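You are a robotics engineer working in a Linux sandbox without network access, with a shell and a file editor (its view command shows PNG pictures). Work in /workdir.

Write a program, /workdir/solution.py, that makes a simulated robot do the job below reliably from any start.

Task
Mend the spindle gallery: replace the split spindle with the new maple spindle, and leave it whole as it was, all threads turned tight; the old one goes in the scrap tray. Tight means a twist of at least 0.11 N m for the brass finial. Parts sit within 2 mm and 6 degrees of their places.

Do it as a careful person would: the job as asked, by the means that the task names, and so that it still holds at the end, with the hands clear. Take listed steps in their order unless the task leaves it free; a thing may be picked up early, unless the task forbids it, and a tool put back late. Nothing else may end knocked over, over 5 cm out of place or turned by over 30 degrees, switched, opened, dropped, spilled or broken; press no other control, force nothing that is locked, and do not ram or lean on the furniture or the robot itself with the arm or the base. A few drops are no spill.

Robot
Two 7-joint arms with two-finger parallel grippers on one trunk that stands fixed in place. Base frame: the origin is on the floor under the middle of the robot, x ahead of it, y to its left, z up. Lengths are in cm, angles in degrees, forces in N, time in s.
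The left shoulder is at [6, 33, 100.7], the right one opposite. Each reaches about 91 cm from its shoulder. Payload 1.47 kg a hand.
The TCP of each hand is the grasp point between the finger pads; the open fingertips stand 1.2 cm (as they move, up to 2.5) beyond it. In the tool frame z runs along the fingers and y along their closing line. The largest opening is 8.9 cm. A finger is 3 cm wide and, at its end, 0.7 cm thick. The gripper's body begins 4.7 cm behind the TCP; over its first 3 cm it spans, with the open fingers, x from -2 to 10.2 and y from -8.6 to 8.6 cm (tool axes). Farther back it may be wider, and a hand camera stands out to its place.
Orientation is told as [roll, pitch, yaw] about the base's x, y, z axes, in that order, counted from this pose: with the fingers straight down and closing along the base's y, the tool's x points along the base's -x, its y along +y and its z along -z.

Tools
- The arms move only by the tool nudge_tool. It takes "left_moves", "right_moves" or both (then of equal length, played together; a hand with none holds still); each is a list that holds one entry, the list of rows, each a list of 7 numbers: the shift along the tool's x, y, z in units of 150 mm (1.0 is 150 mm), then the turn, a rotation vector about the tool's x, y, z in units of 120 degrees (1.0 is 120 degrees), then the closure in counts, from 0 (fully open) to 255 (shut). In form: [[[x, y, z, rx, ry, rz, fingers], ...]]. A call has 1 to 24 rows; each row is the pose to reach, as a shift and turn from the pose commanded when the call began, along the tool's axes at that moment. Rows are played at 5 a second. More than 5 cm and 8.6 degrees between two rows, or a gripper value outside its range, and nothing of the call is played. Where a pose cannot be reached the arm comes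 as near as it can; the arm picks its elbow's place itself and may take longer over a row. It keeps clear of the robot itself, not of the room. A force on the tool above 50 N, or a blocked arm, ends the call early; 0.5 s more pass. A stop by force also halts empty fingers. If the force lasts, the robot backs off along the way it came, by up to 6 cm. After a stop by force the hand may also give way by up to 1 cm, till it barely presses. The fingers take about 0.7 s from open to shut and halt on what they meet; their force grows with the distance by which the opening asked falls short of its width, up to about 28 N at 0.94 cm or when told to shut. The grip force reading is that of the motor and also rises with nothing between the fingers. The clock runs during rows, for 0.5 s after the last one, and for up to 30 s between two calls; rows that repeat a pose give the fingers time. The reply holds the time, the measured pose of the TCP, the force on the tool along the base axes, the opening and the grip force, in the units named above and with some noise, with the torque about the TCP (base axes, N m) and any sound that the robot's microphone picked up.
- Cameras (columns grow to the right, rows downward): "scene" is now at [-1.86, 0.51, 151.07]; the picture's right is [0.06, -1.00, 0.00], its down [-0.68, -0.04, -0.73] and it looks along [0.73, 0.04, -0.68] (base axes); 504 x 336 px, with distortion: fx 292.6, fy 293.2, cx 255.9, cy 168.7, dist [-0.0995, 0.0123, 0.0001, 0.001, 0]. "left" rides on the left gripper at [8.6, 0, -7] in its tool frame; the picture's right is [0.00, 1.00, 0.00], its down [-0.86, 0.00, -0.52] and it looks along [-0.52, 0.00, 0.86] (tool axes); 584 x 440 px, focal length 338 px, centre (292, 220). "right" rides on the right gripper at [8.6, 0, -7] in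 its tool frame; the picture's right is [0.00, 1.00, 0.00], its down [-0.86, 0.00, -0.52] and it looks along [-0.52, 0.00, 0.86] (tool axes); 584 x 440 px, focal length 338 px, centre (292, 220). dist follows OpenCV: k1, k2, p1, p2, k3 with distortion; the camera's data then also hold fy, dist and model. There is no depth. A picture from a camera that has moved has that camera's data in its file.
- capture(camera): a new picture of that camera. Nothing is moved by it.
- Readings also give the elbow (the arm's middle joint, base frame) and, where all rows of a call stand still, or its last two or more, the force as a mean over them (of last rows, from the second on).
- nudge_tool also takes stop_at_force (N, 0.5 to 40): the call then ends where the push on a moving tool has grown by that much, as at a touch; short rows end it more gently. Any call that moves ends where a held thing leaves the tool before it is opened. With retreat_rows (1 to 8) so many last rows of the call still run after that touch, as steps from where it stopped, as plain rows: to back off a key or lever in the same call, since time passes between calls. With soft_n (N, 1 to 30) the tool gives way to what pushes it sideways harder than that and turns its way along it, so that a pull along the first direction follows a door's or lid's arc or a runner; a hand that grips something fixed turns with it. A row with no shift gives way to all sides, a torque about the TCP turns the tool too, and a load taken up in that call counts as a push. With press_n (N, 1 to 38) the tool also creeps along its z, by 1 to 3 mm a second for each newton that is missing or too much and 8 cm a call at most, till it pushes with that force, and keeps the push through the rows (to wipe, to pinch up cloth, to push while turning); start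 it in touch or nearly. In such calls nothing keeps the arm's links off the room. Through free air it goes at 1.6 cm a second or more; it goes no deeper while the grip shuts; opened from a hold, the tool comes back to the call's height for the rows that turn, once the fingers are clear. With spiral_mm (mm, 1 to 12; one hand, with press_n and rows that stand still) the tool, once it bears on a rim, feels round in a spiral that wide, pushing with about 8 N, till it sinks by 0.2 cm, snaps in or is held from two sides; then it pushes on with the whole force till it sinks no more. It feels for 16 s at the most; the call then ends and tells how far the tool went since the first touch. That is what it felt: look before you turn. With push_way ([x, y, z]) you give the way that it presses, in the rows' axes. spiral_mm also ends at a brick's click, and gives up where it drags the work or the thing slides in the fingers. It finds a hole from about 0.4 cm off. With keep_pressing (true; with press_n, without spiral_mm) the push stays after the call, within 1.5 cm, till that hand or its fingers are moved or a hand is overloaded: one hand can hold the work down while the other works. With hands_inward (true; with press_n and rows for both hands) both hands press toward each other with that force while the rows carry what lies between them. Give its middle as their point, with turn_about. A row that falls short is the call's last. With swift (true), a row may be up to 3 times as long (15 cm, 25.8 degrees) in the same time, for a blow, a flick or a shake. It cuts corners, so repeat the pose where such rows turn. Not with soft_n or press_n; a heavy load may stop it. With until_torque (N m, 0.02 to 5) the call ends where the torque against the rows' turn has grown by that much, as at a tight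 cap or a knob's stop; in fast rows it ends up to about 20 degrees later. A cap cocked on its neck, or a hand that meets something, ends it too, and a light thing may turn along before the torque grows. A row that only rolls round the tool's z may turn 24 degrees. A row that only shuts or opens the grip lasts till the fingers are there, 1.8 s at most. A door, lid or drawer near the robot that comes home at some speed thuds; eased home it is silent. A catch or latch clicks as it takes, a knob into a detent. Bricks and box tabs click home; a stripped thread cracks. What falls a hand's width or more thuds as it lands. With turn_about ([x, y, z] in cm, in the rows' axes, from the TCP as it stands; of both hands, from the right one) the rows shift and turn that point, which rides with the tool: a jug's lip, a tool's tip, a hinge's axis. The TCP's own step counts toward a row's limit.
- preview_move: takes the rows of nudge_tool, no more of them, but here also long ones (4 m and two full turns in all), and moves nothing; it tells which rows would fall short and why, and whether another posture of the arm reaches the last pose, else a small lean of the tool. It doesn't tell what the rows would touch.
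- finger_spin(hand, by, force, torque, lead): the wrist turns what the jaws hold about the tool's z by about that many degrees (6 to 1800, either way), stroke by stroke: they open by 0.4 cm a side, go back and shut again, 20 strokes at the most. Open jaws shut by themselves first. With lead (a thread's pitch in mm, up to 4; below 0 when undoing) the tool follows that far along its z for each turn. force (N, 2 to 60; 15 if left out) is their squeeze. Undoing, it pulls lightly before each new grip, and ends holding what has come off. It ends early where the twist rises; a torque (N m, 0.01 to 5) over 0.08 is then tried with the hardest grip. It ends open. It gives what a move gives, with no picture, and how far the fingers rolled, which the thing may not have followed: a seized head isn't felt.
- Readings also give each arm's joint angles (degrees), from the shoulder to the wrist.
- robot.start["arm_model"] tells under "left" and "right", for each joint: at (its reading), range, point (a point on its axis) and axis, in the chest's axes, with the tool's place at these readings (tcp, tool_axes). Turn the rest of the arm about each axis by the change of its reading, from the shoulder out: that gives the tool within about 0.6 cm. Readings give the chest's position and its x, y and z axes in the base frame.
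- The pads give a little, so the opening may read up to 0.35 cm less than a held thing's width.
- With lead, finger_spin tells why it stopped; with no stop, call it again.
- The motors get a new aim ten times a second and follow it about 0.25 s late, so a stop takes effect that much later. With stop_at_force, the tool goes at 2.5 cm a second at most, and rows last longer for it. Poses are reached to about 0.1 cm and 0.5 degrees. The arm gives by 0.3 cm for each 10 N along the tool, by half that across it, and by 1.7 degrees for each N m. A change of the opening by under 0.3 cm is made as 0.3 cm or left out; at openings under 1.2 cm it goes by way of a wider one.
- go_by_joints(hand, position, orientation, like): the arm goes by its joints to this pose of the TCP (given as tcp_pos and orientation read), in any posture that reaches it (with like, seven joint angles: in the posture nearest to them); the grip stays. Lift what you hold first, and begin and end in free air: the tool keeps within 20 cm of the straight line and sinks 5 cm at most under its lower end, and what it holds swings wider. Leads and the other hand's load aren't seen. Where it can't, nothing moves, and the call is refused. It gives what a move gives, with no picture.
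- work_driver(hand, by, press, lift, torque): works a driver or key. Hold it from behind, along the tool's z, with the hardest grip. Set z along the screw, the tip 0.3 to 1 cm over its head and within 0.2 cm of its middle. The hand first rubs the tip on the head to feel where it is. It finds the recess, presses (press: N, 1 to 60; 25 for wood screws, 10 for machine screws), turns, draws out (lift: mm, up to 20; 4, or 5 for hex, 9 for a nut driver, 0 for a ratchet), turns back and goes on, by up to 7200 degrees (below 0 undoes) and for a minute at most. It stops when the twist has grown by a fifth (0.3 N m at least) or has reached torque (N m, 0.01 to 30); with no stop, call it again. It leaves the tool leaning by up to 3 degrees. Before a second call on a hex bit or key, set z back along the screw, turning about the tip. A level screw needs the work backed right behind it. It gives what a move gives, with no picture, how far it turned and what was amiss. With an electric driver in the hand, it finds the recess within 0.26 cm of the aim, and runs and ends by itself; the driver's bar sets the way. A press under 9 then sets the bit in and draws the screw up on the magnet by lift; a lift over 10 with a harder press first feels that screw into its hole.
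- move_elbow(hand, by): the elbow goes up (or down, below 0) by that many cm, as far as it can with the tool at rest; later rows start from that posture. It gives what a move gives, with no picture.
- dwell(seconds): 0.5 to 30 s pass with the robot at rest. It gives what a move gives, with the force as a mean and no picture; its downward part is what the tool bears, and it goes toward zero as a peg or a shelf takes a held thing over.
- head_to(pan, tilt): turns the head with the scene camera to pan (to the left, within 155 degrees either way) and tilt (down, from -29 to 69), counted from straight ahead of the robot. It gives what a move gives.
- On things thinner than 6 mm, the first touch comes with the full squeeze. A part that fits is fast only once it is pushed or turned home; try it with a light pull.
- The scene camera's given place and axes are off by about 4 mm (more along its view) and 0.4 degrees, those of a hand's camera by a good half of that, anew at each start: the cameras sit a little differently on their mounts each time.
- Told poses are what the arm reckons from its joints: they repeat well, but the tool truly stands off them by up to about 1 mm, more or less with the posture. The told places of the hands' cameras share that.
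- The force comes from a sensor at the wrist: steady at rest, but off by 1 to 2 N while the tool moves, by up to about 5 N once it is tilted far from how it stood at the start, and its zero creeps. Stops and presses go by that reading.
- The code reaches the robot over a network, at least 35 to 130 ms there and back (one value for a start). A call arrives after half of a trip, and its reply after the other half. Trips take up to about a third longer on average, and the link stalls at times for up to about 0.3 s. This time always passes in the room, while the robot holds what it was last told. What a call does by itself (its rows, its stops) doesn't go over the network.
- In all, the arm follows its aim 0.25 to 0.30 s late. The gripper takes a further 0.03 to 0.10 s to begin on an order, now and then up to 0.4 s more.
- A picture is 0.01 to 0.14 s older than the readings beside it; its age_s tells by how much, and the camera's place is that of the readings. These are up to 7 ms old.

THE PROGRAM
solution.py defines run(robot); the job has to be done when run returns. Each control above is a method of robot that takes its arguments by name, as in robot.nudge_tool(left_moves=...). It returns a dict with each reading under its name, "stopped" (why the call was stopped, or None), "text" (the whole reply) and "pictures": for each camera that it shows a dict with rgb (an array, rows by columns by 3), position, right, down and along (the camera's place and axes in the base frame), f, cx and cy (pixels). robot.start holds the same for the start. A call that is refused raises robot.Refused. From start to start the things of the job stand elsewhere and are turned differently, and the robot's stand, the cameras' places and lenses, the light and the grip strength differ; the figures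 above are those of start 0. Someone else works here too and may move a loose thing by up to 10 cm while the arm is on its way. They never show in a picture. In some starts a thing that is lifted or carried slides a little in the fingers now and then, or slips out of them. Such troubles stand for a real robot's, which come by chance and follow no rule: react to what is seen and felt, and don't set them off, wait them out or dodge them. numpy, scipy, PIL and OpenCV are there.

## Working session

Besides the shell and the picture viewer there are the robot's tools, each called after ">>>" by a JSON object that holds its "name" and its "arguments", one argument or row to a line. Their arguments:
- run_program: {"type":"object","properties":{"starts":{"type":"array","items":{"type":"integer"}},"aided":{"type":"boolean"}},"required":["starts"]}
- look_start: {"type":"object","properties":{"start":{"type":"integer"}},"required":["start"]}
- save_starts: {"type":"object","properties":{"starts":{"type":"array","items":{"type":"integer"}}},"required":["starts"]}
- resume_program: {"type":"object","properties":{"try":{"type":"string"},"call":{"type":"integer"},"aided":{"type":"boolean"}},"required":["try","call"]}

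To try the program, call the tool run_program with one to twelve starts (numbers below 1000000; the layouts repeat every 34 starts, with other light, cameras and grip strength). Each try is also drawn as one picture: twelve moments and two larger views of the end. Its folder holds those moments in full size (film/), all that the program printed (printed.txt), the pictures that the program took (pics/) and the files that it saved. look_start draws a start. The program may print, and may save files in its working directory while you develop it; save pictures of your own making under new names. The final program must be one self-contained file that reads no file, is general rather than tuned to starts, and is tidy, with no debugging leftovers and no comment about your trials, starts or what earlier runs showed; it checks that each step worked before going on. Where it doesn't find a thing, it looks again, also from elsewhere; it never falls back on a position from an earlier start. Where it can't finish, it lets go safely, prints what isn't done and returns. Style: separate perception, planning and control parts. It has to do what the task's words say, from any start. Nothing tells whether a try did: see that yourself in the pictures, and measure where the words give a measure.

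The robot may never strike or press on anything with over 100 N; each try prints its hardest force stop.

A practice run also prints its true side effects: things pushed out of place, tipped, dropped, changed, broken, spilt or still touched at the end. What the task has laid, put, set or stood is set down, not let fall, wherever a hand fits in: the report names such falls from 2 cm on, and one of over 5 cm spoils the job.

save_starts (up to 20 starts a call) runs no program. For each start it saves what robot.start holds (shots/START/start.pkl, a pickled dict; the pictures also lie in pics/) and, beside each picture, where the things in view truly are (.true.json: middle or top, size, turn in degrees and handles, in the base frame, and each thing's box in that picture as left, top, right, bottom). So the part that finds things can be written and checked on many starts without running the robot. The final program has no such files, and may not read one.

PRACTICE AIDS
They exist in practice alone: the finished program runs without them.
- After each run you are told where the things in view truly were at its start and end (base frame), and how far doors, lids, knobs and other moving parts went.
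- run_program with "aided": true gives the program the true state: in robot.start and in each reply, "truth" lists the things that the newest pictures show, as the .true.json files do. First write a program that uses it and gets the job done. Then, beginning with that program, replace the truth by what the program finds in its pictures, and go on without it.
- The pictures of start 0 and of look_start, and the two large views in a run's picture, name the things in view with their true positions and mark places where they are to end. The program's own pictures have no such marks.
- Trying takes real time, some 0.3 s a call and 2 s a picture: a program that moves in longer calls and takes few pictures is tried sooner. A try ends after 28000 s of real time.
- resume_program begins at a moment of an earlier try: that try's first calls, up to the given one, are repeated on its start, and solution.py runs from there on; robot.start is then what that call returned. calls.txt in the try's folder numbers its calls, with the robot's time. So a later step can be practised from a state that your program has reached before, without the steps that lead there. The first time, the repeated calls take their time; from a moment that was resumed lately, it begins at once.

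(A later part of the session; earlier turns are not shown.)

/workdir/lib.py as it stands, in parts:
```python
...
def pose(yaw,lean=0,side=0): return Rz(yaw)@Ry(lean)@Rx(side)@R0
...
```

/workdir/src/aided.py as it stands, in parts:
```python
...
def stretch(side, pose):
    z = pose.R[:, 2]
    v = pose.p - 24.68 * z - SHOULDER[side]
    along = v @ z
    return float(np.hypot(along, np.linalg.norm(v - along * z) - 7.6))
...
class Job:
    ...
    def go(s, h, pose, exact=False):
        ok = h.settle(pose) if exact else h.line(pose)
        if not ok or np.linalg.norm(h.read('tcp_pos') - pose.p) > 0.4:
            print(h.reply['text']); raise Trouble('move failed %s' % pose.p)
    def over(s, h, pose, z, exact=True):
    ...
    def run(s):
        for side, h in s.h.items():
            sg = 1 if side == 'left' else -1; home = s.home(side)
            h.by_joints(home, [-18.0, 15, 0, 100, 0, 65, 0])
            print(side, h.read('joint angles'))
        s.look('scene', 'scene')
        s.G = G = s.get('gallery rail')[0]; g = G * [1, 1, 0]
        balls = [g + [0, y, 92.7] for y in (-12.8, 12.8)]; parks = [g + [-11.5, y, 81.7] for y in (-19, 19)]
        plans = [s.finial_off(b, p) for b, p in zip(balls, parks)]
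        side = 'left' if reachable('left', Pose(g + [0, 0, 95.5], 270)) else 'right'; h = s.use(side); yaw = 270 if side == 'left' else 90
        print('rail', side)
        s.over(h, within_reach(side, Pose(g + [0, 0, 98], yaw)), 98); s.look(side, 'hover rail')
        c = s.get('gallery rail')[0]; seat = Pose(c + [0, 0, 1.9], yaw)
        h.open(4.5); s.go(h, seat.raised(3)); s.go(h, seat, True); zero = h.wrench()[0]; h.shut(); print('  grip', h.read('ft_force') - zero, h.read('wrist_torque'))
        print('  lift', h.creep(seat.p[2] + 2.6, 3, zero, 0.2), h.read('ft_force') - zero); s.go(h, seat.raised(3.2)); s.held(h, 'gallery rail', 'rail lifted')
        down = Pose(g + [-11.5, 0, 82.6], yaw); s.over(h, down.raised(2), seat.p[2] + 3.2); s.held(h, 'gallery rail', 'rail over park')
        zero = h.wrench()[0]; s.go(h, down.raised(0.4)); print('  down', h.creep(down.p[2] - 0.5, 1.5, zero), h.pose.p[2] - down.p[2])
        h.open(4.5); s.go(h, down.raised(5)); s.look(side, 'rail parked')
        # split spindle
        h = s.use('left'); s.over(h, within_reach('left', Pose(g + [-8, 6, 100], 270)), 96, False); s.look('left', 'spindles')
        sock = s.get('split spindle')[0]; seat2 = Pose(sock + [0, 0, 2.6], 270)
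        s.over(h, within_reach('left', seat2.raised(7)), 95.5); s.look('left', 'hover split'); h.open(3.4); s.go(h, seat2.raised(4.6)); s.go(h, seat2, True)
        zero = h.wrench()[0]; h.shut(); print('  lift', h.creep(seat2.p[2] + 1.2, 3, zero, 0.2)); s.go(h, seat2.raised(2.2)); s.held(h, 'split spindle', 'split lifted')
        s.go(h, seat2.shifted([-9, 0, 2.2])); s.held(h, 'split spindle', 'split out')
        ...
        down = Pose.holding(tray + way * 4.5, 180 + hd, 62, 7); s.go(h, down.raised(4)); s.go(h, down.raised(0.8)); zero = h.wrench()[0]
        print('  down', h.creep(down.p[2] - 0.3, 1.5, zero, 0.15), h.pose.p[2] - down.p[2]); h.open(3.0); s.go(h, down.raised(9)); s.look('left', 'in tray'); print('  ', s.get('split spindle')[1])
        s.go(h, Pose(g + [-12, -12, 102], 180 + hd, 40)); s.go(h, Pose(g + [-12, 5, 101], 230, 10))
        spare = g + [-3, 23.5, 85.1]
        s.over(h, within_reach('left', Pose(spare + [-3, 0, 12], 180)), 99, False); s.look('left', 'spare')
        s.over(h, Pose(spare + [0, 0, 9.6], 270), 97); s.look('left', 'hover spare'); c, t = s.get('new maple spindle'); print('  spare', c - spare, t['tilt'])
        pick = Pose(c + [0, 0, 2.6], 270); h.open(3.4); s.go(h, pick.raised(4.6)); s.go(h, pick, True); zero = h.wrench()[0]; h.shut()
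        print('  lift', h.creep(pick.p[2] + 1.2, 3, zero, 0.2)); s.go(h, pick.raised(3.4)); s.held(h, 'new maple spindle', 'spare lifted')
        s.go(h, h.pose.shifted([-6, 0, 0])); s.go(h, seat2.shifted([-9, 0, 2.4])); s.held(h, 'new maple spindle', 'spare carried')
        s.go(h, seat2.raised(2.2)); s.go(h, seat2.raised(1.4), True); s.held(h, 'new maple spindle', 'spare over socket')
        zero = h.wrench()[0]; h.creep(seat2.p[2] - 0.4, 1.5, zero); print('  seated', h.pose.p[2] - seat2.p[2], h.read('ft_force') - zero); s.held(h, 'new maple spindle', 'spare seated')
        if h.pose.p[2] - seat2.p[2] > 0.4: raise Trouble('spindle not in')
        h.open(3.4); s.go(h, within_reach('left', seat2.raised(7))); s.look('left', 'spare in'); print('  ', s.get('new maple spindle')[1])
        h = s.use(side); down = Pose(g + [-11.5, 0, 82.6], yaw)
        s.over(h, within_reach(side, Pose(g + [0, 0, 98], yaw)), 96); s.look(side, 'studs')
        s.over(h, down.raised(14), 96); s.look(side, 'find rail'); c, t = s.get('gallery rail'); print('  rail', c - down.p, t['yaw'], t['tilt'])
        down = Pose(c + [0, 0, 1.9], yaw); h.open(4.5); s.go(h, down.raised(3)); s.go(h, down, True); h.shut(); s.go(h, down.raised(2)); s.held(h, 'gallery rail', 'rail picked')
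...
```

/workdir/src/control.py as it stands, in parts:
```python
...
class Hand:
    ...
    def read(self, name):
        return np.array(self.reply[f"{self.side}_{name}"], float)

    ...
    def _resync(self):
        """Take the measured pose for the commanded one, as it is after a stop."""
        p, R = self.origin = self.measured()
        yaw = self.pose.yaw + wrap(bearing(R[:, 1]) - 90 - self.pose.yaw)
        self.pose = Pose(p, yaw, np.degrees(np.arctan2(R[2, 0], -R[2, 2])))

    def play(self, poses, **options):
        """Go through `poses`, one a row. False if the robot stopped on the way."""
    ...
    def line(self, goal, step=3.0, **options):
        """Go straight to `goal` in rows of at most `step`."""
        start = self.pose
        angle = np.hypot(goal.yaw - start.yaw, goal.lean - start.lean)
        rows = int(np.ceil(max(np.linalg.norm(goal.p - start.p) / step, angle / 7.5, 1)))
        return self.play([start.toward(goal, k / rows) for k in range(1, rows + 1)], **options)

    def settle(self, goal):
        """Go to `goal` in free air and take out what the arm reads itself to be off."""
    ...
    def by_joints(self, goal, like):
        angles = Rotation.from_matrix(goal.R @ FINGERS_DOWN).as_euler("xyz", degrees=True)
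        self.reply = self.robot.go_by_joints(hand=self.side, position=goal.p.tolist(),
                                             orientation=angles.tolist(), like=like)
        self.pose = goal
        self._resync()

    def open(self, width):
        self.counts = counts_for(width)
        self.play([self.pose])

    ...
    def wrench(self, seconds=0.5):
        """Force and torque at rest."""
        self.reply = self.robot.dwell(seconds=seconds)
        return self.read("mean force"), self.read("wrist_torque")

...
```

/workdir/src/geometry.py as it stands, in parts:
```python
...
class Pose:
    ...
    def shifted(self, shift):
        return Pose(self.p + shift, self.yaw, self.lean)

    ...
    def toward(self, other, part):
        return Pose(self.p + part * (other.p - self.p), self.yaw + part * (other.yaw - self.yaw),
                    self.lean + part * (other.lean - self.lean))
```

```bash
cd /workdir/src && python3 - <<'E'
s=open('control.py').read()
s=s.replace("""        return self.play([start.toward(goal, k / rows) for k in range(1, rows + 1)], **options)
""","""        parts = [k / rows for k in range(1, rows + 1)]
        if rows > 2:
            parts = [0.4 / rows, *parts[:-1], 1 - 0.3 / rows, 1]
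        return self.play([start.toward(goal, part) for part in parts], **options)
""")
open('control.py','w').write(s)
s=open('aided.py').read()
s=s.replace("""        if not ok or np.linalg.norm(h.read('tcp_pos') - pose.p) > 0.4:
""","""        if ok and np.linalg.norm(h.read('tcp_pos') - pose.p) > 0.25:
            e = h.read('tcp_pos') - pose.p; h.play([pose]); print('  off by', e, 'then', h.read('tcp_pos') - pose.p, h.read('joint angles'), stretch(h.side, pose))
        if not ok or np.linalg.norm(h.read('tcp_pos') - pose.p) > 0.6:
""")
open('aided.py','w').write(s)
E
cat geometry.py control.py aided.py > ../solution.py
```

```text
(no output)
```

>>> {"name": "run_program", "arguments": {
  "starts": [0],
  "aided": true
}}

```text
start 0: the program ran to its end; ended at 242 s after 128 calls; force stops 0; side effects: rail finial2 is still touched; scrap tray is still touched; picture: runs/020_start0/film.png
truly, at the start (base frame, cm): maple spindle middle [70.0, 19.5, 86.1], turned -90.0 degrees; new maple spindle middle [67.0, 34.5, 85.1], turned -90.0 degrees; maple spindle middle [70.0, 11.0, 86.1], turned -90.0 degrees; maple spindle middle [70.0, 6.7, 86.1], turned -90.0 degrees; maple spindle middle [70.0, 2.5, 86.1], turned -90.0 degrees; gallery rail middle [70.0, 11.0, 90.3], turned -90.0 degrees; brass finial middle [70.0, 23.8, 92.7], turned -90.0 degrees; brass finial middle [70.0, -1.8, 92.7], turned -90.0 degrees; split spindle middle [70.0, 15.2, 86.1], turned -90.0 degrees; scrap tray top [67.0, -13.5, 80.4], turned -90.0 degrees; gallery base middle [70.0, 11.0, 86.3], turned -90.0 degrees
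truly, at the end (base frame, cm): maple spindle middle [70.0, 19.5, 86.1], turned -90.0 degrees; new maple spindle middle [67.0, 34.5, 85.1], turned -90.0 degrees; maple spindle middle [70.0, 11.0, 86.1], turned -90.0 degrees; maple spindle middle [70.0, 6.8, 86.1], turned -90.0 degrees; maple spindle middle [70.1, 2.5, 86.1], turned -90.0 degrees; gallery rail middle [70.0, 11.0, 90.3], turned -90.0 degrees; brass finial middle [69.9, 23.8, 92.7], turned -90.0 degrees; brass finial middle [58.7, -7.8, 83.2], turned 97.0 degrees; split spindle middle [70.0, 15.2, 86.1], turned -90.0 degrees; scrap tray top [67.1, -13.5, 80.4], turned -90.0 degrees; scrap tray middle [67.1, -13.5, 81.2], turned -90.0 degrees; gallery base middle [70.0, 11.0, 86.2], turned -90.0 degrees; raw test board middle [83.5, 2.5, 80.7], turned -88.0 degrees; honey dye bottle middle [85.5, -15.5, 89.9], turned -110.0 degrees; lid middle [85.5, -15.5, 99.3], turned -110.0 degrees; sanding block middle [83.5, 21.0, 81.5], turned -82.0 degrees
-0.6]
left_mean force: [-0.1, 0.13, -0.57]
left_wrist_torque: [0.01, -0.02, 0.0]
left_width: 8.88
left_gripper_force: 0.1
left_joint angles: [-18.3, -18.8, -0.2, 114.1, 0.0, 84.7, -0.3]
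left_elbow: [1.69, 31.61, 130.1]
right_tcp_pos: [58.68, -7.41, 84.61]
right_orientation: [-0.7, 14.9, 89.6]
right_ft_force: [-2.8, 0.6, 13.4]
right_mean force: [-2.94, 0.53, 13.53]
right_wrist_torque: [-0.36, -0.14, -0.03]
right_width: 2.27
right_gripper_force: 28.1
right_joint angles: [27.4, 34.8, 4.0, 88.3, -17.0, 65.2, 129.5]
right_elbow: [24.5, -23.01, 121.81]
right joints allow a turn about the tool's z of: [50.0, -320.0]
chest position: [-0.0, 0.01, 100.69]
chest axes: [[1.0, 0.0, 0.0003], [0.0, 1.0, 0.0], [-0.0003, 0.0, 1.0]]
head pan, tilt: [3.5, 43.2]
TROUBLE move failed [58.5  -7.59 83.62]
[('new maple spindle', [67.0, 34.5, 85.1], -90.0, 0), ('gallery rail', [70.0, 11.0, 90.3], -90.0, 0), ('brass finial', [69.9, 23.8, 92.7], -90.0, 0), ('brass finial', [58.7, -7.8, 83.2], 97.0, 1), ('split spindle', [70.0, 15.2, 86.1], -90.0, 0), ('scrap tray', None, -90.0, None), ('scrap tray', [67.1, -13.5, 81.2], -90.0, 0), ('gallery base', [70.0, 11.0, 86.2], -90.0, 0), ('raw test board', [83.5, 2.5, 80.7], -88.0, 0), ('honey dye bottle', [85.5, -15.5, 89.9], -110.0, 0), ('lid', [85.5, -15.5, 99.3], -110.0, 0), ('sanding block', [83.5, 21.0, 81.5], -82.0, 0)]
[('new maple spindle', [67.0, 34.5, 85.1], -90.0, 0), ('gallery rail', [70.0, 11.0, 90.3], -90.0, 0), ('brass finial', [69.9, 23.8, 92.7], -90.0, 0), ('brass finial', [58.7, -7.8, 83.2], 97.0, 1), ('split spindle', [70.0, 15.2, 86.1], -90.0, 0), ('scrap tray', None, -90.0, None), ('scrap tray', [67.1, -13.5, 81.2], -90.0, 0), ('gallery base', [70.0, 11.0, 86.2], -90.0, 0), ('raw test board', [83.5, 2.5, 80.7], -88.0, 0), ('honey dye bottle', [85.5, -15.5, 89.9], -110.0, 0), ('lid', [85.5, -15.5, 99.3], -110.0, 0), ('sanding block', [83.5, 21.0, 81.5], -82.0, 0)]
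[('new maple spindle', [67.0, 34.5, 85.1], -90.0, 0), ('gallery rail', [70.0, 11.0, 90.3], -90.0, 0), ('brass finial', [69.9, 23.8, 92.7], -90.0, 0), ('brass finial', [58.7, -7.8, 83.2], 97.0, 1), ('split spindle', [70.0, 15.2, 86.1], -90.0, 0), ('scrap tray', None, -90.0, None), ('scrap tray', [67.1, -13.5, 81.2], -90.0, 0), ('gallery base', [70.0, 11.0, 86.2], -90.0, 0), ('raw test board', [83.5, 2.5, 80.7], -88.0, 0), ('honey dye bottle', [85.5, -15.5, 89.9], -110.0, 0), ('lid', [85.5, -15.5, 99.3], -110.0, 0), ('sanding block', [83.5, 21.0, 81.5], -82.0, 0)]
```

```bash
cd /workdir; head -50 runs/020_start0/printed.txt | cut -c1-220
```

```text
left [-18.5 -18.8   0.  114.1   0.1  84.7  -0.3]
right [-18.4 -18.9  -0.1 114.2  -0.1  84.5   0. ]
finial [70.  -1.8 92.7] right 205.989233583833 15 120
  off by [-0.31  0.27  0.07] then [-0.33  0.22  0.08] [ 10.   19.4  27.1  95.6 -20.5  37.4  20.4] 52.24909315700314
  off by [-0.33  0.22  0.08] then [-0.33  0.22  0.08] [ 10.   19.4  27.1  95.6 -20.5  37.4  20.4] 52.24909315700314
  off by [-0.31  0.26  0.09] then [-0.3   0.25  0.07] [  8.7  48.9  38.8  49.1 -28.   89.1 -79.2] 63.23100821590621
  off by [-0.3   0.25  0.08] then [-0.3   0.25  0.08] [  8.7  48.9  38.8  49.1 -28.   89.1 -79.2] 63.23100821590621
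  off by [-0.35  0.23  0.06] then [-0.35  0.24  0.05] [ 14.9  45.8  23.9  50.  -16.8  86.8   6.5] 63.23100821590621
  off by [-0.35  0.24  0.04] then [-0.35  0.24  0.05] [ 14.9  45.8  23.9  50.  -16.8  86.8   6.5] 63.23100821590621
  off by [-0.34  0.24  0.12] then [-0.33  0.22  0.05] [20.3 44.2 12.1 50.8 -8.4 85.5 93.4] 63.23100821590621
  off by [-0.33  0.22  0.06] then [-0.33  0.22  0.06] [20.3 44.2 12.1 50.8 -8.4 85.5 93.4] 63.23100821590621
  off by [-0.28  0.21  0.05] then [-0.3   0.22  0.01] [  8.5  39.9  28.5  66.6 -20.4  62.9   9.4] 60.26917261401169
  off by [-0.3   0.22  0.01] then [-0.3   0.22  0.01] [  8.5  39.9  28.5  66.6 -20.4  62.9   9.4] 60.26917261401169
  off 120 True 2.27 [ 0.33 -1.21 -0.24] [ 0.07  0.   -0.01] [-0.04 -0.07 -0.01]
  off 240 True 2.27 [-0.37 -1.61 -0.24] [0.06 0.05 0.02] [ 0.03 -0.02 -0.07]
  off 360 True 2.27 [-0.57 -1.51 -0.44] [ 0.01 -0.08  0.  ] [ 0.01 -0.08 -0.02]
  off 480 True 2.27 [-1.47 -1.11  0.06] [ 0.03 -0.06  0.  ] [-0.04 -0.04 -0.06]
  off 600 True 2.27 [ 0.33 -1.41  0.86] [0.19 0.   0.01] [-0.   -0.07 -0.02]
  off 720 True 2.27 [-0.67 -1.41 -0.54] [ 0.08  0.   -0.03] [ 0.06 -0.03 -0.03]
  off 840 True 2.27 [ 0.13 -0.71 -0.14] [ 0.07 -0.02 -0.01] [-0.   -0.   -0.07]
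  off 960 True 2.27 [-0.07 -1.41 -0.14] [ 0.05 -0.02 -0.02] [-0.02 -0.01 -0.06]
  off 1080 True 2.27 [-0.07 -0.51 -0.34] [ 0.02  0.   -0.02] [-0.01 -0.01 -0.1 ]
  off 1200 True 2.27 [-0.27 -0.31  0.26] [ 0.06 -0.05 -0.01] [ 0.02 -0.02 -0.08]
  off 1320 True 2.27 [-0.07 -1.31 -0.34] [ 0.03 -0.01  0.  ] [-0.   -0.   -0.15]
  off 1440 True 2.27 [-1.67 -1.61  1.56] [0.02 0.05 0.01] [ 0.05 -0.01 -0.05]
  off 1560 True 2.27 [-0.37 -1.01 -0.14] [ 0.01  0.   -0.03] [ 0.04 -0.02 -0.14]
  off 1680 True 2.27 [-0.57 -0.81  1.56] [0.02 0.02 0.  ] [ 0.01 -0.03 -0.06]
  off 1800 True 2.27 [-0.37 -0.01 -0.04] [ 0.01 -0.02 -0.01] [ 0.05 -0.06 -0.08]
  off 1920 True 2.27 [ 0.43 -0.71 -0.04] [ 0.    0.01 -0.01] [ 0.01 -0.07 -0.11]
  off 2040 True 2.27 [-1.17 -1.01 -0.14] [ 0.08 -0.04 -0.01] [ 0.1  -0.01 -0.09]
  off 2160 True 2.27 [ 0.03 -0.91 -0.24] [ 0.03 -0.04 -0.02] [ 0.1  -0.02 -0.1 ]
   finial free brass finial t 227.9 in hand [ 0.13 -0.01  1.51] yaw -87.0 tilt 0 w 2.27 27.8
   finial lifted brass finial t 231.3 in hand [ 0.09 -0.04  1.46] yaw -147.0 tilt 0 w 2.27 28.2
   finial over park brass finial t 238.5 in hand [ 0.07 -0.02  1.39] yaw 97.0 tilt 0 w 2.27 28.1
  off by [0.17 0.18 1.  ] then [0.18 0.18 0.99] [ 27.4  34.8   4.   88.3 -17.   65.2 129.5] 54.39955096155618
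time_s: 241.4
left_tcp_pos: [41.95, 45.01, 110.05]
left_orientation: [0.0, 0.1, -161.9]
left_ft_force: [-0.1, 0.0, -0.6]
left_mean force: [-0.1, 0.13, -0.57]
left_wrist_torque: [0.01, -0.02, 0.0]
left_width: 8.88
left_gripper_force: 0.1
left_joint angles: [-18.3, -18.8, -0.2, 114.1, 0.0, 84.7, -0.3]
left_elbow: [1.69, 31.61, 130.1]
right_tcp_pos: [58.68, -7.41, 84.61]
right_orientation: [-0.7, 14.9, 89.6]
right_ft_force: [-2.8, 0.6, 13.4]
right_mean force: [-2.94, 0.53, 13.53]
right_wrist_torque: [-0.36, -0.14, -0.03]
```

View /workdir/runs/020_start0/film.png

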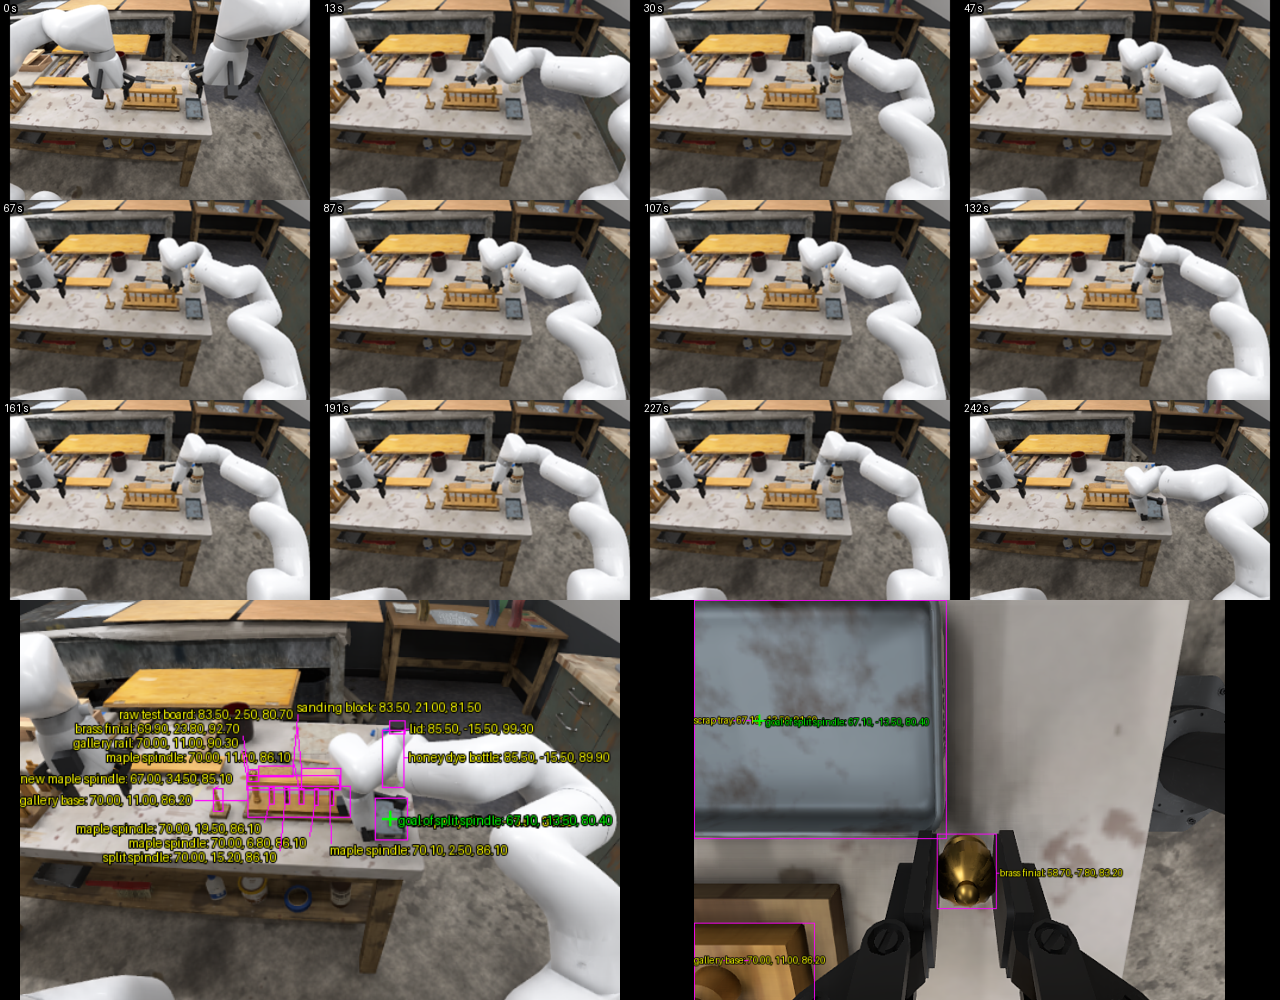

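```bash
cd /workdir/src && python3 - <<'E'
s=open('control.py').read()
s=s.replace("""        self.pose = goal
        self._resync()
""","""        self.pose = goal
        self.wrench()
        self._resync()
""")
open('control.py','w').write(s)
s=open('aided.py').read()
s=s.replace("parks = [g + [-11.5, y, 81.7] for y in (-19, 19)]","parks = [g + [-12, y, 81.7] for y in (-13, 24)]")
s=s.replace("g + [-11.5, 0, 82.6]","g + [-12, 5, 82.6]")
s=s.replace("s.go(h, h.pose.shifted([-6, 0, 0])); s.go(h, seat2.shifted([-9, 0, 2.4]))","s.go(h, h.pose.shifted([-3.5, -3.5, 0])); s.go(h, seat2.shifted([-6.5, 0, 2.4]))")
s=s.replace("e = h.read('tcp_pos') - pose.p; h.play([pose]);","e = h.read('tcp_pos') - pose.p; h.settle(pose);")
open('aided.py','w').write(s)
E
cat geometry.py control.py aided.py > ../solution.py
```

```text
(no output)
```

>>> {"name": "run_program", "arguments": {
  "starts": [1,2,3],
  "aided": true
}}

```text
start 1: the program ran to its end; ended at 544 s after 412 calls; force stops 0; side effects: none; picture: runs/021_start1/film.png
truly, at the start (base frame, cm): maple spindle middle [65.0, 4.5, 86.1], turned -90.0 degrees; new maple spindle middle [62.0, 19.5, 85.1], turned -90.0 degrees; maple spindle middle [65.0, -4.0, 86.1], turned -90.0 degrees; maple spindle middle [65.0, -8.2, 86.1], turned -90.0 degrees; maple spindle middle [65.0, -12.5, 86.1], turned -90.0 degrees; gallery rail middle [65.0, -4.0, 90.3], turned -90.0 degrees; brass finial middle [65.0, 8.8, 92.7], turned -90.0 degrees; brass finial middle [65.0, -16.8, 92.7], turned -90.0 degrees; split spindle middle [65.0, 0.3, 86.1], turned -90.0 degrees; scrap tray top [62.0, -28.5, 80.4], turned -90.0 degrees
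truly, at the end (base frame, cm): maple spindle middle [64.9, 4.6, 86.1], turned -90.0 degrees; new maple spindle middle [64.9, 0.3, 86.1], turned -90.0 degrees; maple spindle middle [64.9, -3.9, 86.1], turned -90.0 degrees; maple spindle middle [64.9, -8.2, 86.1], turned -90.0 degrees; maple spindle middle [64.9, -12.4, 86.1], turned -91.0 degrees; gallery rail middle [64.9, -4.0, 90.3], turned -90.0 degrees; brass finial middle [58.9, 26.1, 81.7], turned 135.0 degrees; brass finial middle [53.1, -17.1, 81.7], turned 45.0 degrees; split spindle middle [62.5, -28.6, 81.1], turned 80.0 degrees; scrap tray top [62.0, -28.5, 80.4], turned -90.0 degrees; gallery base middle [64.9, -3.9, 86.3], turned -90.0 degrees; sanding block middle [78.5, 6.0, 81.5], turned -82.0 degrees; scrap tray middle [62.0, -28.5, 81.2], turned -90.0 degrees; foam brush middle [88.0, -0.8, 80.7], turned 82.0 degrees; dyed maple slat middle [81.0, 50.5, 82.8], turned -90.0 degrees; raw test board middle [78.5, -12.5, 80.7], turned -88.0 degrees
64 -0.11  2.06]
   spare seated new maple spindle t 454.3 in hand [ 0.   -0.07  2.63] yaw -90.0 tilt 0 w 1.33 27.7
   {'name': 'new maple spindle', 'centre': [64.9, 0.3, 86.1], 'size': [1.3, 1.3, 8.8], 'yaw': -90.0, 'tilt': 0, 'foot_top_z': [81.7, 90.5]}
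  rail [ 0.   0.  -1.9] -90.0 0
   rail picked gallery rail t 483.2 in hand [ 0.01 -0.02  1.88] yaw -90.0 tilt 0 w 2.61 27.7
   rail over studs gallery rail t 491.8 in hand [0.03 0.   2.02] yaw -90.0 tilt 0 w 2.61 28.2
  seated 0.10000000000015064 [-0.52  0.36  3.11] [-0.28  0.07 -0.11]
   rail seated gallery rail t 518.3 in hand [ 0.01 -0.02  2.06] yaw -90.0 tilt 0 w 2.61 27.3
  finial at [-0.1  0.   0. ] 0
   finial picked brass finial t 543.6 in hand [6.11 5.96 3.2 ] yaw 135.0 tilt 0 w 0.0 21.1
TROUBLE lost brass finial
[('new maple spindle', [64.9, 0.3, 86.1], -90.0, 0), ('gallery rail', [64.9, -4.0, 90.3], -90.0, 0), ('brass finial', [58.9, 26.1, 81.7], 135.0, 0), ('brass finial', [53.1, -17.1, 81.7], 45.0, 0), ('split spindle', [62.5, -28.6, 81.1], 80.0, 90), ('scrap tray', None, -90.0, None), ('gallery base', [64.9, -3.9, 86.3], -90.0, 0), ('sanding block', [78.5, 6.0, 81.5], -82.0, 0), ('scrap tray', [62.0, -28.5, 81.2], -90.0, 0), ('foam brush', [88.0, -0.8, 80.7], 82.0, 0), ('dyed maple slat', [81.0, 50.5, 82.8], -90.0, 0), ('raw test board', [78.5, -12.5, 80.7], -88.0, 0)]
[('new maple spindle', [64.9, 0.3, 86.1], -90.0, 0), ('gallery rail', [64.9, -4.0, 90.3], -90.0, 0), ('brass finial', [58.9, 26.1, 81.7], 135.0, 0), ('brass finial', [53.1, -17.1, 81.7], 45.0, 0), ('split spindle', [62.5, -28.6, 81.1], 80.0, 90), ('scrap tray', None, -90.0, None), ('gallery base', [64.9, -3.9, 86.3], -90.0, 0), ('sanding block', [78.5, 6.0, 81.5], -82.0, 0), ('scrap tray', [62.0, -28.5, 81.2], -90.0, 0), ('foam brush', [88.0, -0.8, 80.7], 82.0, 0), ('dyed maple slat', [81.0, 50.5, 82.8], -90.0, 0), ('raw test board', [78.5, -12.5, 80.7], -88.0, 0)]
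[('new maple spindle', [64.9, 0.3, 86.1], -90.0, 0), ('gallery rail', [64.9, -4.0, 90.3], -90.0, 0), ('brass finial', [58.9, 26.1, 81.7], 135.0, 0), ('brass finial', [53.1, -17.1, 81.7], 45.0, 0), ('split spindle', [62.5, -28.6, 81.1], 80.0, 90), ('scrap tray', None, -90.0, None), ('gallery base', [64.9, -3.9, 86.3], -90.0, 0), ('sanding block', [78.5, 6.0, 81.5], -82.0, 0), ('scrap tray', [62.0, -28.5, 81.2], -90.0, 0), ('foam brush', [88.0, -0.8, 80.7], 82.0, 0), ('dyed maple slat', [81.0, 50.5, 82.8], -90.0, 0), ('raw test board', [78.5, -12.5, 80.7], -88.0, 0)]

start 2: the program crashed; ended at 636 s after 510 calls; force stops 0; side effects: none; picture: runs/021_start2/film.png
truly, at the start (base frame, cm): maple spindle middle [55.0, 19.5, 86.1], turned -90.0 degrees; new maple spindle middle [52.0, 34.5, 85.1], turned -90.0 degrees; maple spindle middle [55.0, 11.0, 86.1], turned -90.0 degrees; maple spindle middle [55.0, 6.7, 86.1], turned -90.0 degrees; maple spindle middle [55.0, 2.5, 86.1], turned -90.0 degrees; gallery rail middle [55.0, 11.0, 90.3], turned -90.0 degrees; brass finial middle [55.0, 23.8, 92.7], turned -90.0 degrees; brass finial middle [55.0, -1.8, 92.7], turned -90.0 degrees; split spindle middle [55.0, 15.2, 86.1], turned -90.0 degrees; scrap tray top [52.0, -13.5, 80.4], turned -90.0 degrees; gallery base middle [55.0, 11.0, 86.3], turned -90.0 degrees; lid middle [70.5, -15.5, 99.3], turned -110.0 degrees; scrap tray middle [52.0, -13.5, 81.2], turned -90.0 degrees
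truly, at the end (base frame, cm): maple spindle middle [54.9, 19.4, 86.1], turned -90.0 degrees; new maple spindle middle [54.9, 15.1, 86.1], turned -90.0 degrees; maple spindle middle [54.9, 10.9, 86.1], turned -90.0 degrees; maple spindle middle [54.9, 6.6, 86.1], turned -90.0 degrees; gallery rail middle [54.9, 10.8, 90.3], turned -90.0 degrees; brass finial middle [54.9, 23.7, 92.7], turned -113.0 degrees; brass finial middle [42.9, -2.1, 81.7], turned -97.0 degrees; split spindle middle [52.1, -14.4, 81.0], turned 79.0 degrees; scrap tray top [52.0, -13.5, 80.4], turned -90.0 degrees; gallery base middle [54.9, 10.9, 86.2], turned -90.0 degrees; sanding block middle [68.5, 21.0, 81.5], turned -82.0 degrees; foam brush middle [78.0, 14.2, 80.7], turned 82.0 degrees; raw test board middle [68.5, 2.5, 80.7], turned -88.0 degrees; scrap tray middle [52.0, -13.5, 81.2], turned -90.0 degrees; dye pot middle [91.6, 38.0, 86.0], turned -90.0 degrees; lid middle [70.5, -15.5, 99.3], turned -110.0 degrees
.055 [-0.36  2.97  0.12]
   tight -169 0.082 [0.37 2.87 0.1 ]
   tight -173 0.102 [0.61 3.43 0.44]
   tight -177 0.105 [0.29 2.98 0.27]
   tight -181 0.108 [-1.1   4.34  0.38]
   tight -185 0.115 [0.71 2.93 0.26]
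   tight -189 0.088 [0.13 3.75 0.07]
   tight -193 0.092 [0.11 4.4  0.16]
   tight -197 0.082 [-1.19  5.01  0.11]
   tight -201 -0.015 [-0.79  3.48  0.1 ]
   tight -205 0.075 [0.25 3.54 0.22]
   tight -209 0.112 [0.83 2.7  0.18]
   tight -213 0.105 [0.63 3.38 0.11]
   tight -217 0.145 [ 1.02 -1.06  0.18]
   {'name': 'brass finial', 'centre': [54.9, 23.7, 92.7], 'size': [2.3, 2.3, 3.5], 'yaw': -113.0, 'tilt': 0, 'foot_top_z': [91.0, 94.5]}
Traceback (most recent call last):
  File "solution.py", line 355, in run
    try: j.run()
         ~~~~~^^
  File "solution.py", line 350, in run
    for b, p, plan in list(zip(balls, parks, plans))[::-1]: s.finial_on(b, p, plan)
                                                            ~~~~~~~~~~~^^^^^^^^^^^^
  File "solution.py", line 269, in finial_on
    side, mid, lean, span = plan; h = s.use(side)
                                      ~~~~~^^^^^^
  File "solution.py", line 235, in use
    if k != side and np.linalg.norm(o.pose.p - s.home(k).p) > 1: s.over(o, s.home(k), 99, False)
                                                                 ~~~~~~^^^^^^^^^^^^^^^^^^^^^^^^^
  File "solution.py", line 231, in over
    s.go(h, within_reach(h.side, pose.at_height(max(z, pose.p[2]))))
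    ~~~~^^^^^^^^^^^^^^^^^^^^^^^^^^^^^^^^^^^^^^^^^^^^^^^^^^^^^^^^^^^^
  File "solution.py", line 225, in go
    e = h.read('tcp_pos') - pose.p; h.settle(pose); print('  off by', e, 'then', h.read('tcp_pos') - pose.p, h.read('joint angles'), stretch(h.side, pose))
                                    ~~~~~~~~^^^^^^
  File "solution.py", line 138, in settle
    if not self.play([goal]):
           ~~~~~~~~~^^^^^^^^
  File "solution.py", line 111, in play
    self.reply = self.robot.nudge_tool(**moves, **options)
                 ~~~~~~~~~~~~~~~~~~~~~^^^^^^^^^^^^^^^^^^^^
Refused: row 1 steps farther than a row can; nothing moved

start 3: the program ran to its end; ended at 425 s after 340 calls; force stops 0; side effects: none; picture: runs/021_start3/film.png
truly, at the start (base frame, cm): maple spindle middle [65.0, 9.5, 86.1], turned -90.0 degrees; new maple spindle middle [62.0, 24.5, 85.1], turned -90.0 degrees; maple spindle middle [65.0, 1.0, 86.1], turned -90.0 degrees; maple spindle middle [65.0, -3.3, 86.1], turned -90.0 degrees; maple spindle middle [65.0, -7.5, 86.1], turned -90.0 degrees; gallery rail middle [65.0, 1.0, 90.3], turned -90.0 degrees; brass finial middle [65.0, 13.8, 92.7], turned -90.0 degrees; brass finial middle [65.0, -11.8, 92.7], turned -90.0 degrees; split spindle middle [65.0, 5.2, 86.1], turned -90.0 degrees; scrap tray top [62.0, -23.5, 80.4], turned -90.0 degrees; scrap tray middle [62.0, -23.5, 81.2], turned -90.0 degrees; gallery base middle [65.0, 1.0, 86.3], turned -90.0 degrees
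truly, at the end (base frame, cm): maple spindle middle [64.9, 1.1, 86.1], turned -90.0 degrees; maple spindle middle [64.9, -3.1, 86.1], turned -90.0 degrees; maple spindle middle [64.9, -7.4, 86.1], turned -90.0 degrees; gallery rail middle [47.3, 2.9, 80.7], turned -90.0 degrees; brass finial middle [53.0, 25.2, 81.7], turned 137.0 degrees; brass finial middle [53.0, -12.1, 81.7], turned 45.0 degrees; split spindle middle [62.6, -24.2, 81.1], turned 77.0 degrees; scrap tray top [62.0, -23.5, 80.4], turned -90.0 degrees; gallery base middle [64.9, 1.1, 86.3], turned -90.0 degrees; raw test board middle [78.5, -7.5, 80.7], turned -88.0 degrees; scrap tray middle [62.0, -23.5, 81.2], turned -90.0 degrees; foam brush middle [88.0, 4.2, 80.7], turned 82.0 degrees; honey dye bottle middle [80.5, -25.5, 89.9], turned -110.0 degrees; lid middle [80.5, -25.5, 99.3], turned -110.0 degrees
ze': [1.3, 1.3, 8.8], 'yaw': 77.0, 'tilt': 90, 'foot_top_z': [80.2, 82.0]}
  spare [0. 0. 0.] 0
  lift True
   spare lifted new maple spindle t 385.7 in hand [-0.04  0.01  2.56] yaw -90.0 tilt 0 w 1.32 28.1
   spare carried new maple spindle t 389.1 in hand [0.   0.06 2.59] yaw -90.0 tilt 0 w 1.32 27.6
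   spare over socket new maple spindle t 392.3 in hand [-0.02  0.08  2.56] yaw -90.0 tilt 0 w 1.32 27.9
  seated -0.19999999999990337 [0.13 0.46 2.73]
   spare seated new maple spindle t 407.2 in hand [-0.02  0.05  2.55] yaw -90.0 tilt 0 w 1.32 27.9
   {'name': 'new maple spindle', 'centre': [64.9, 5.3, 86.1], 'size': [1.3, 1.3, 8.8], 'yaw': -90.0, 'tilt': 0, 'foot_top_z': [81.7, 90.5]}
  rail [ 0.1 -0.1 -1.9] -90.0 0
   rail picked gallery rail t 424.8 in hand [-3.1  -5.74  3.9 ] yaw -90.0 tilt 0 w 0.0 22.8
TROUBLE lost gallery rail
[('new maple spindle', [64.9, 5.3, 86.1], -90.0, 0), ('gallery rail', [47.3, 2.9, 80.7], -90.0, 0), ('brass finial', [53.0, 25.2, 81.7], 137.0, 0), ('brass finial', [53.0, -12.1, 81.7], 45.0, 0), ('split spindle', [62.6, -24.2, 81.1], 77.0, 90), ('scrap tray', None, -90.0, None), ('gallery base', [64.9, 1.1, 86.3], -90.0, 0), ('sanding block', [78.5, 11.0, 81.5], -82.0, 0), ('raw test board', [78.5, -7.5, 80.7], -88.0, 0), ('scrap tray', [62.0, -23.5, 81.2], -90.0, 0), ('foam brush', [88.0, 4.2, 80.7], 82.0, 0), ('honey dye bottle', [80.5, -25.5, 89.9], -110.0, 0)]
[('new maple spindle', [64.9, 5.3, 86.1], -90.0, 0), ('gallery rail', [47.3, 2.9, 80.7], -90.0, 0), ('brass finial', [53.0, 25.2, 81.7], 137.0, 0), ('brass finial', [53.0, -12.1, 81.7], 45.0, 0), ('split spindle', [62.6, -24.2, 81.1], 77.0, 90), ('scrap tray', None, -90.0, None), ('gallery base', [64.9, 1.1, 86.3], -90.0, 0), ('sanding block', [78.5, 11.0, 81.5], -82.0, 0), ('raw test board', [78.5, -7.5, 80.7], -88.0, 0), ('scrap tray', [62.0, -23.5, 81.2], -90.0, 0), ('foam brush', [88.0, 4.2, 80.7], 82.0, 0), ('honey dye bottle', [80.5, -25.5, 89.9], -110.0, 0)]
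[('gallery rail', [47.3, 2.9, 80.7], -90.0, 0), ('brass finial', [53.0, 25.2, 81.7], 137.0, 0), ('brass finial', [53.0, -12.1, 81.7], 45.0, 0), ('split spindle', [62.6, -24.2, 81.1], 77.0, 90), ('scrap tray', None, -90.0, None), ('gallery base', [64.9, 1.1, 86.3], -90.0, 0), ('raw test board', [78.5, -7.5, 80.7], -88.0, 0), ('scrap tray', [62.0, -23.5, 81.2], -90.0, 0), ('foam brush', [88.0, 4.2, 80.7], 82.0, 0), ('honey dye bottle', [80.5, -25.5, 89.9], -110.0, 0), ('lid', [80.5, -25.5, 99.3], -110.0, 0)]
```

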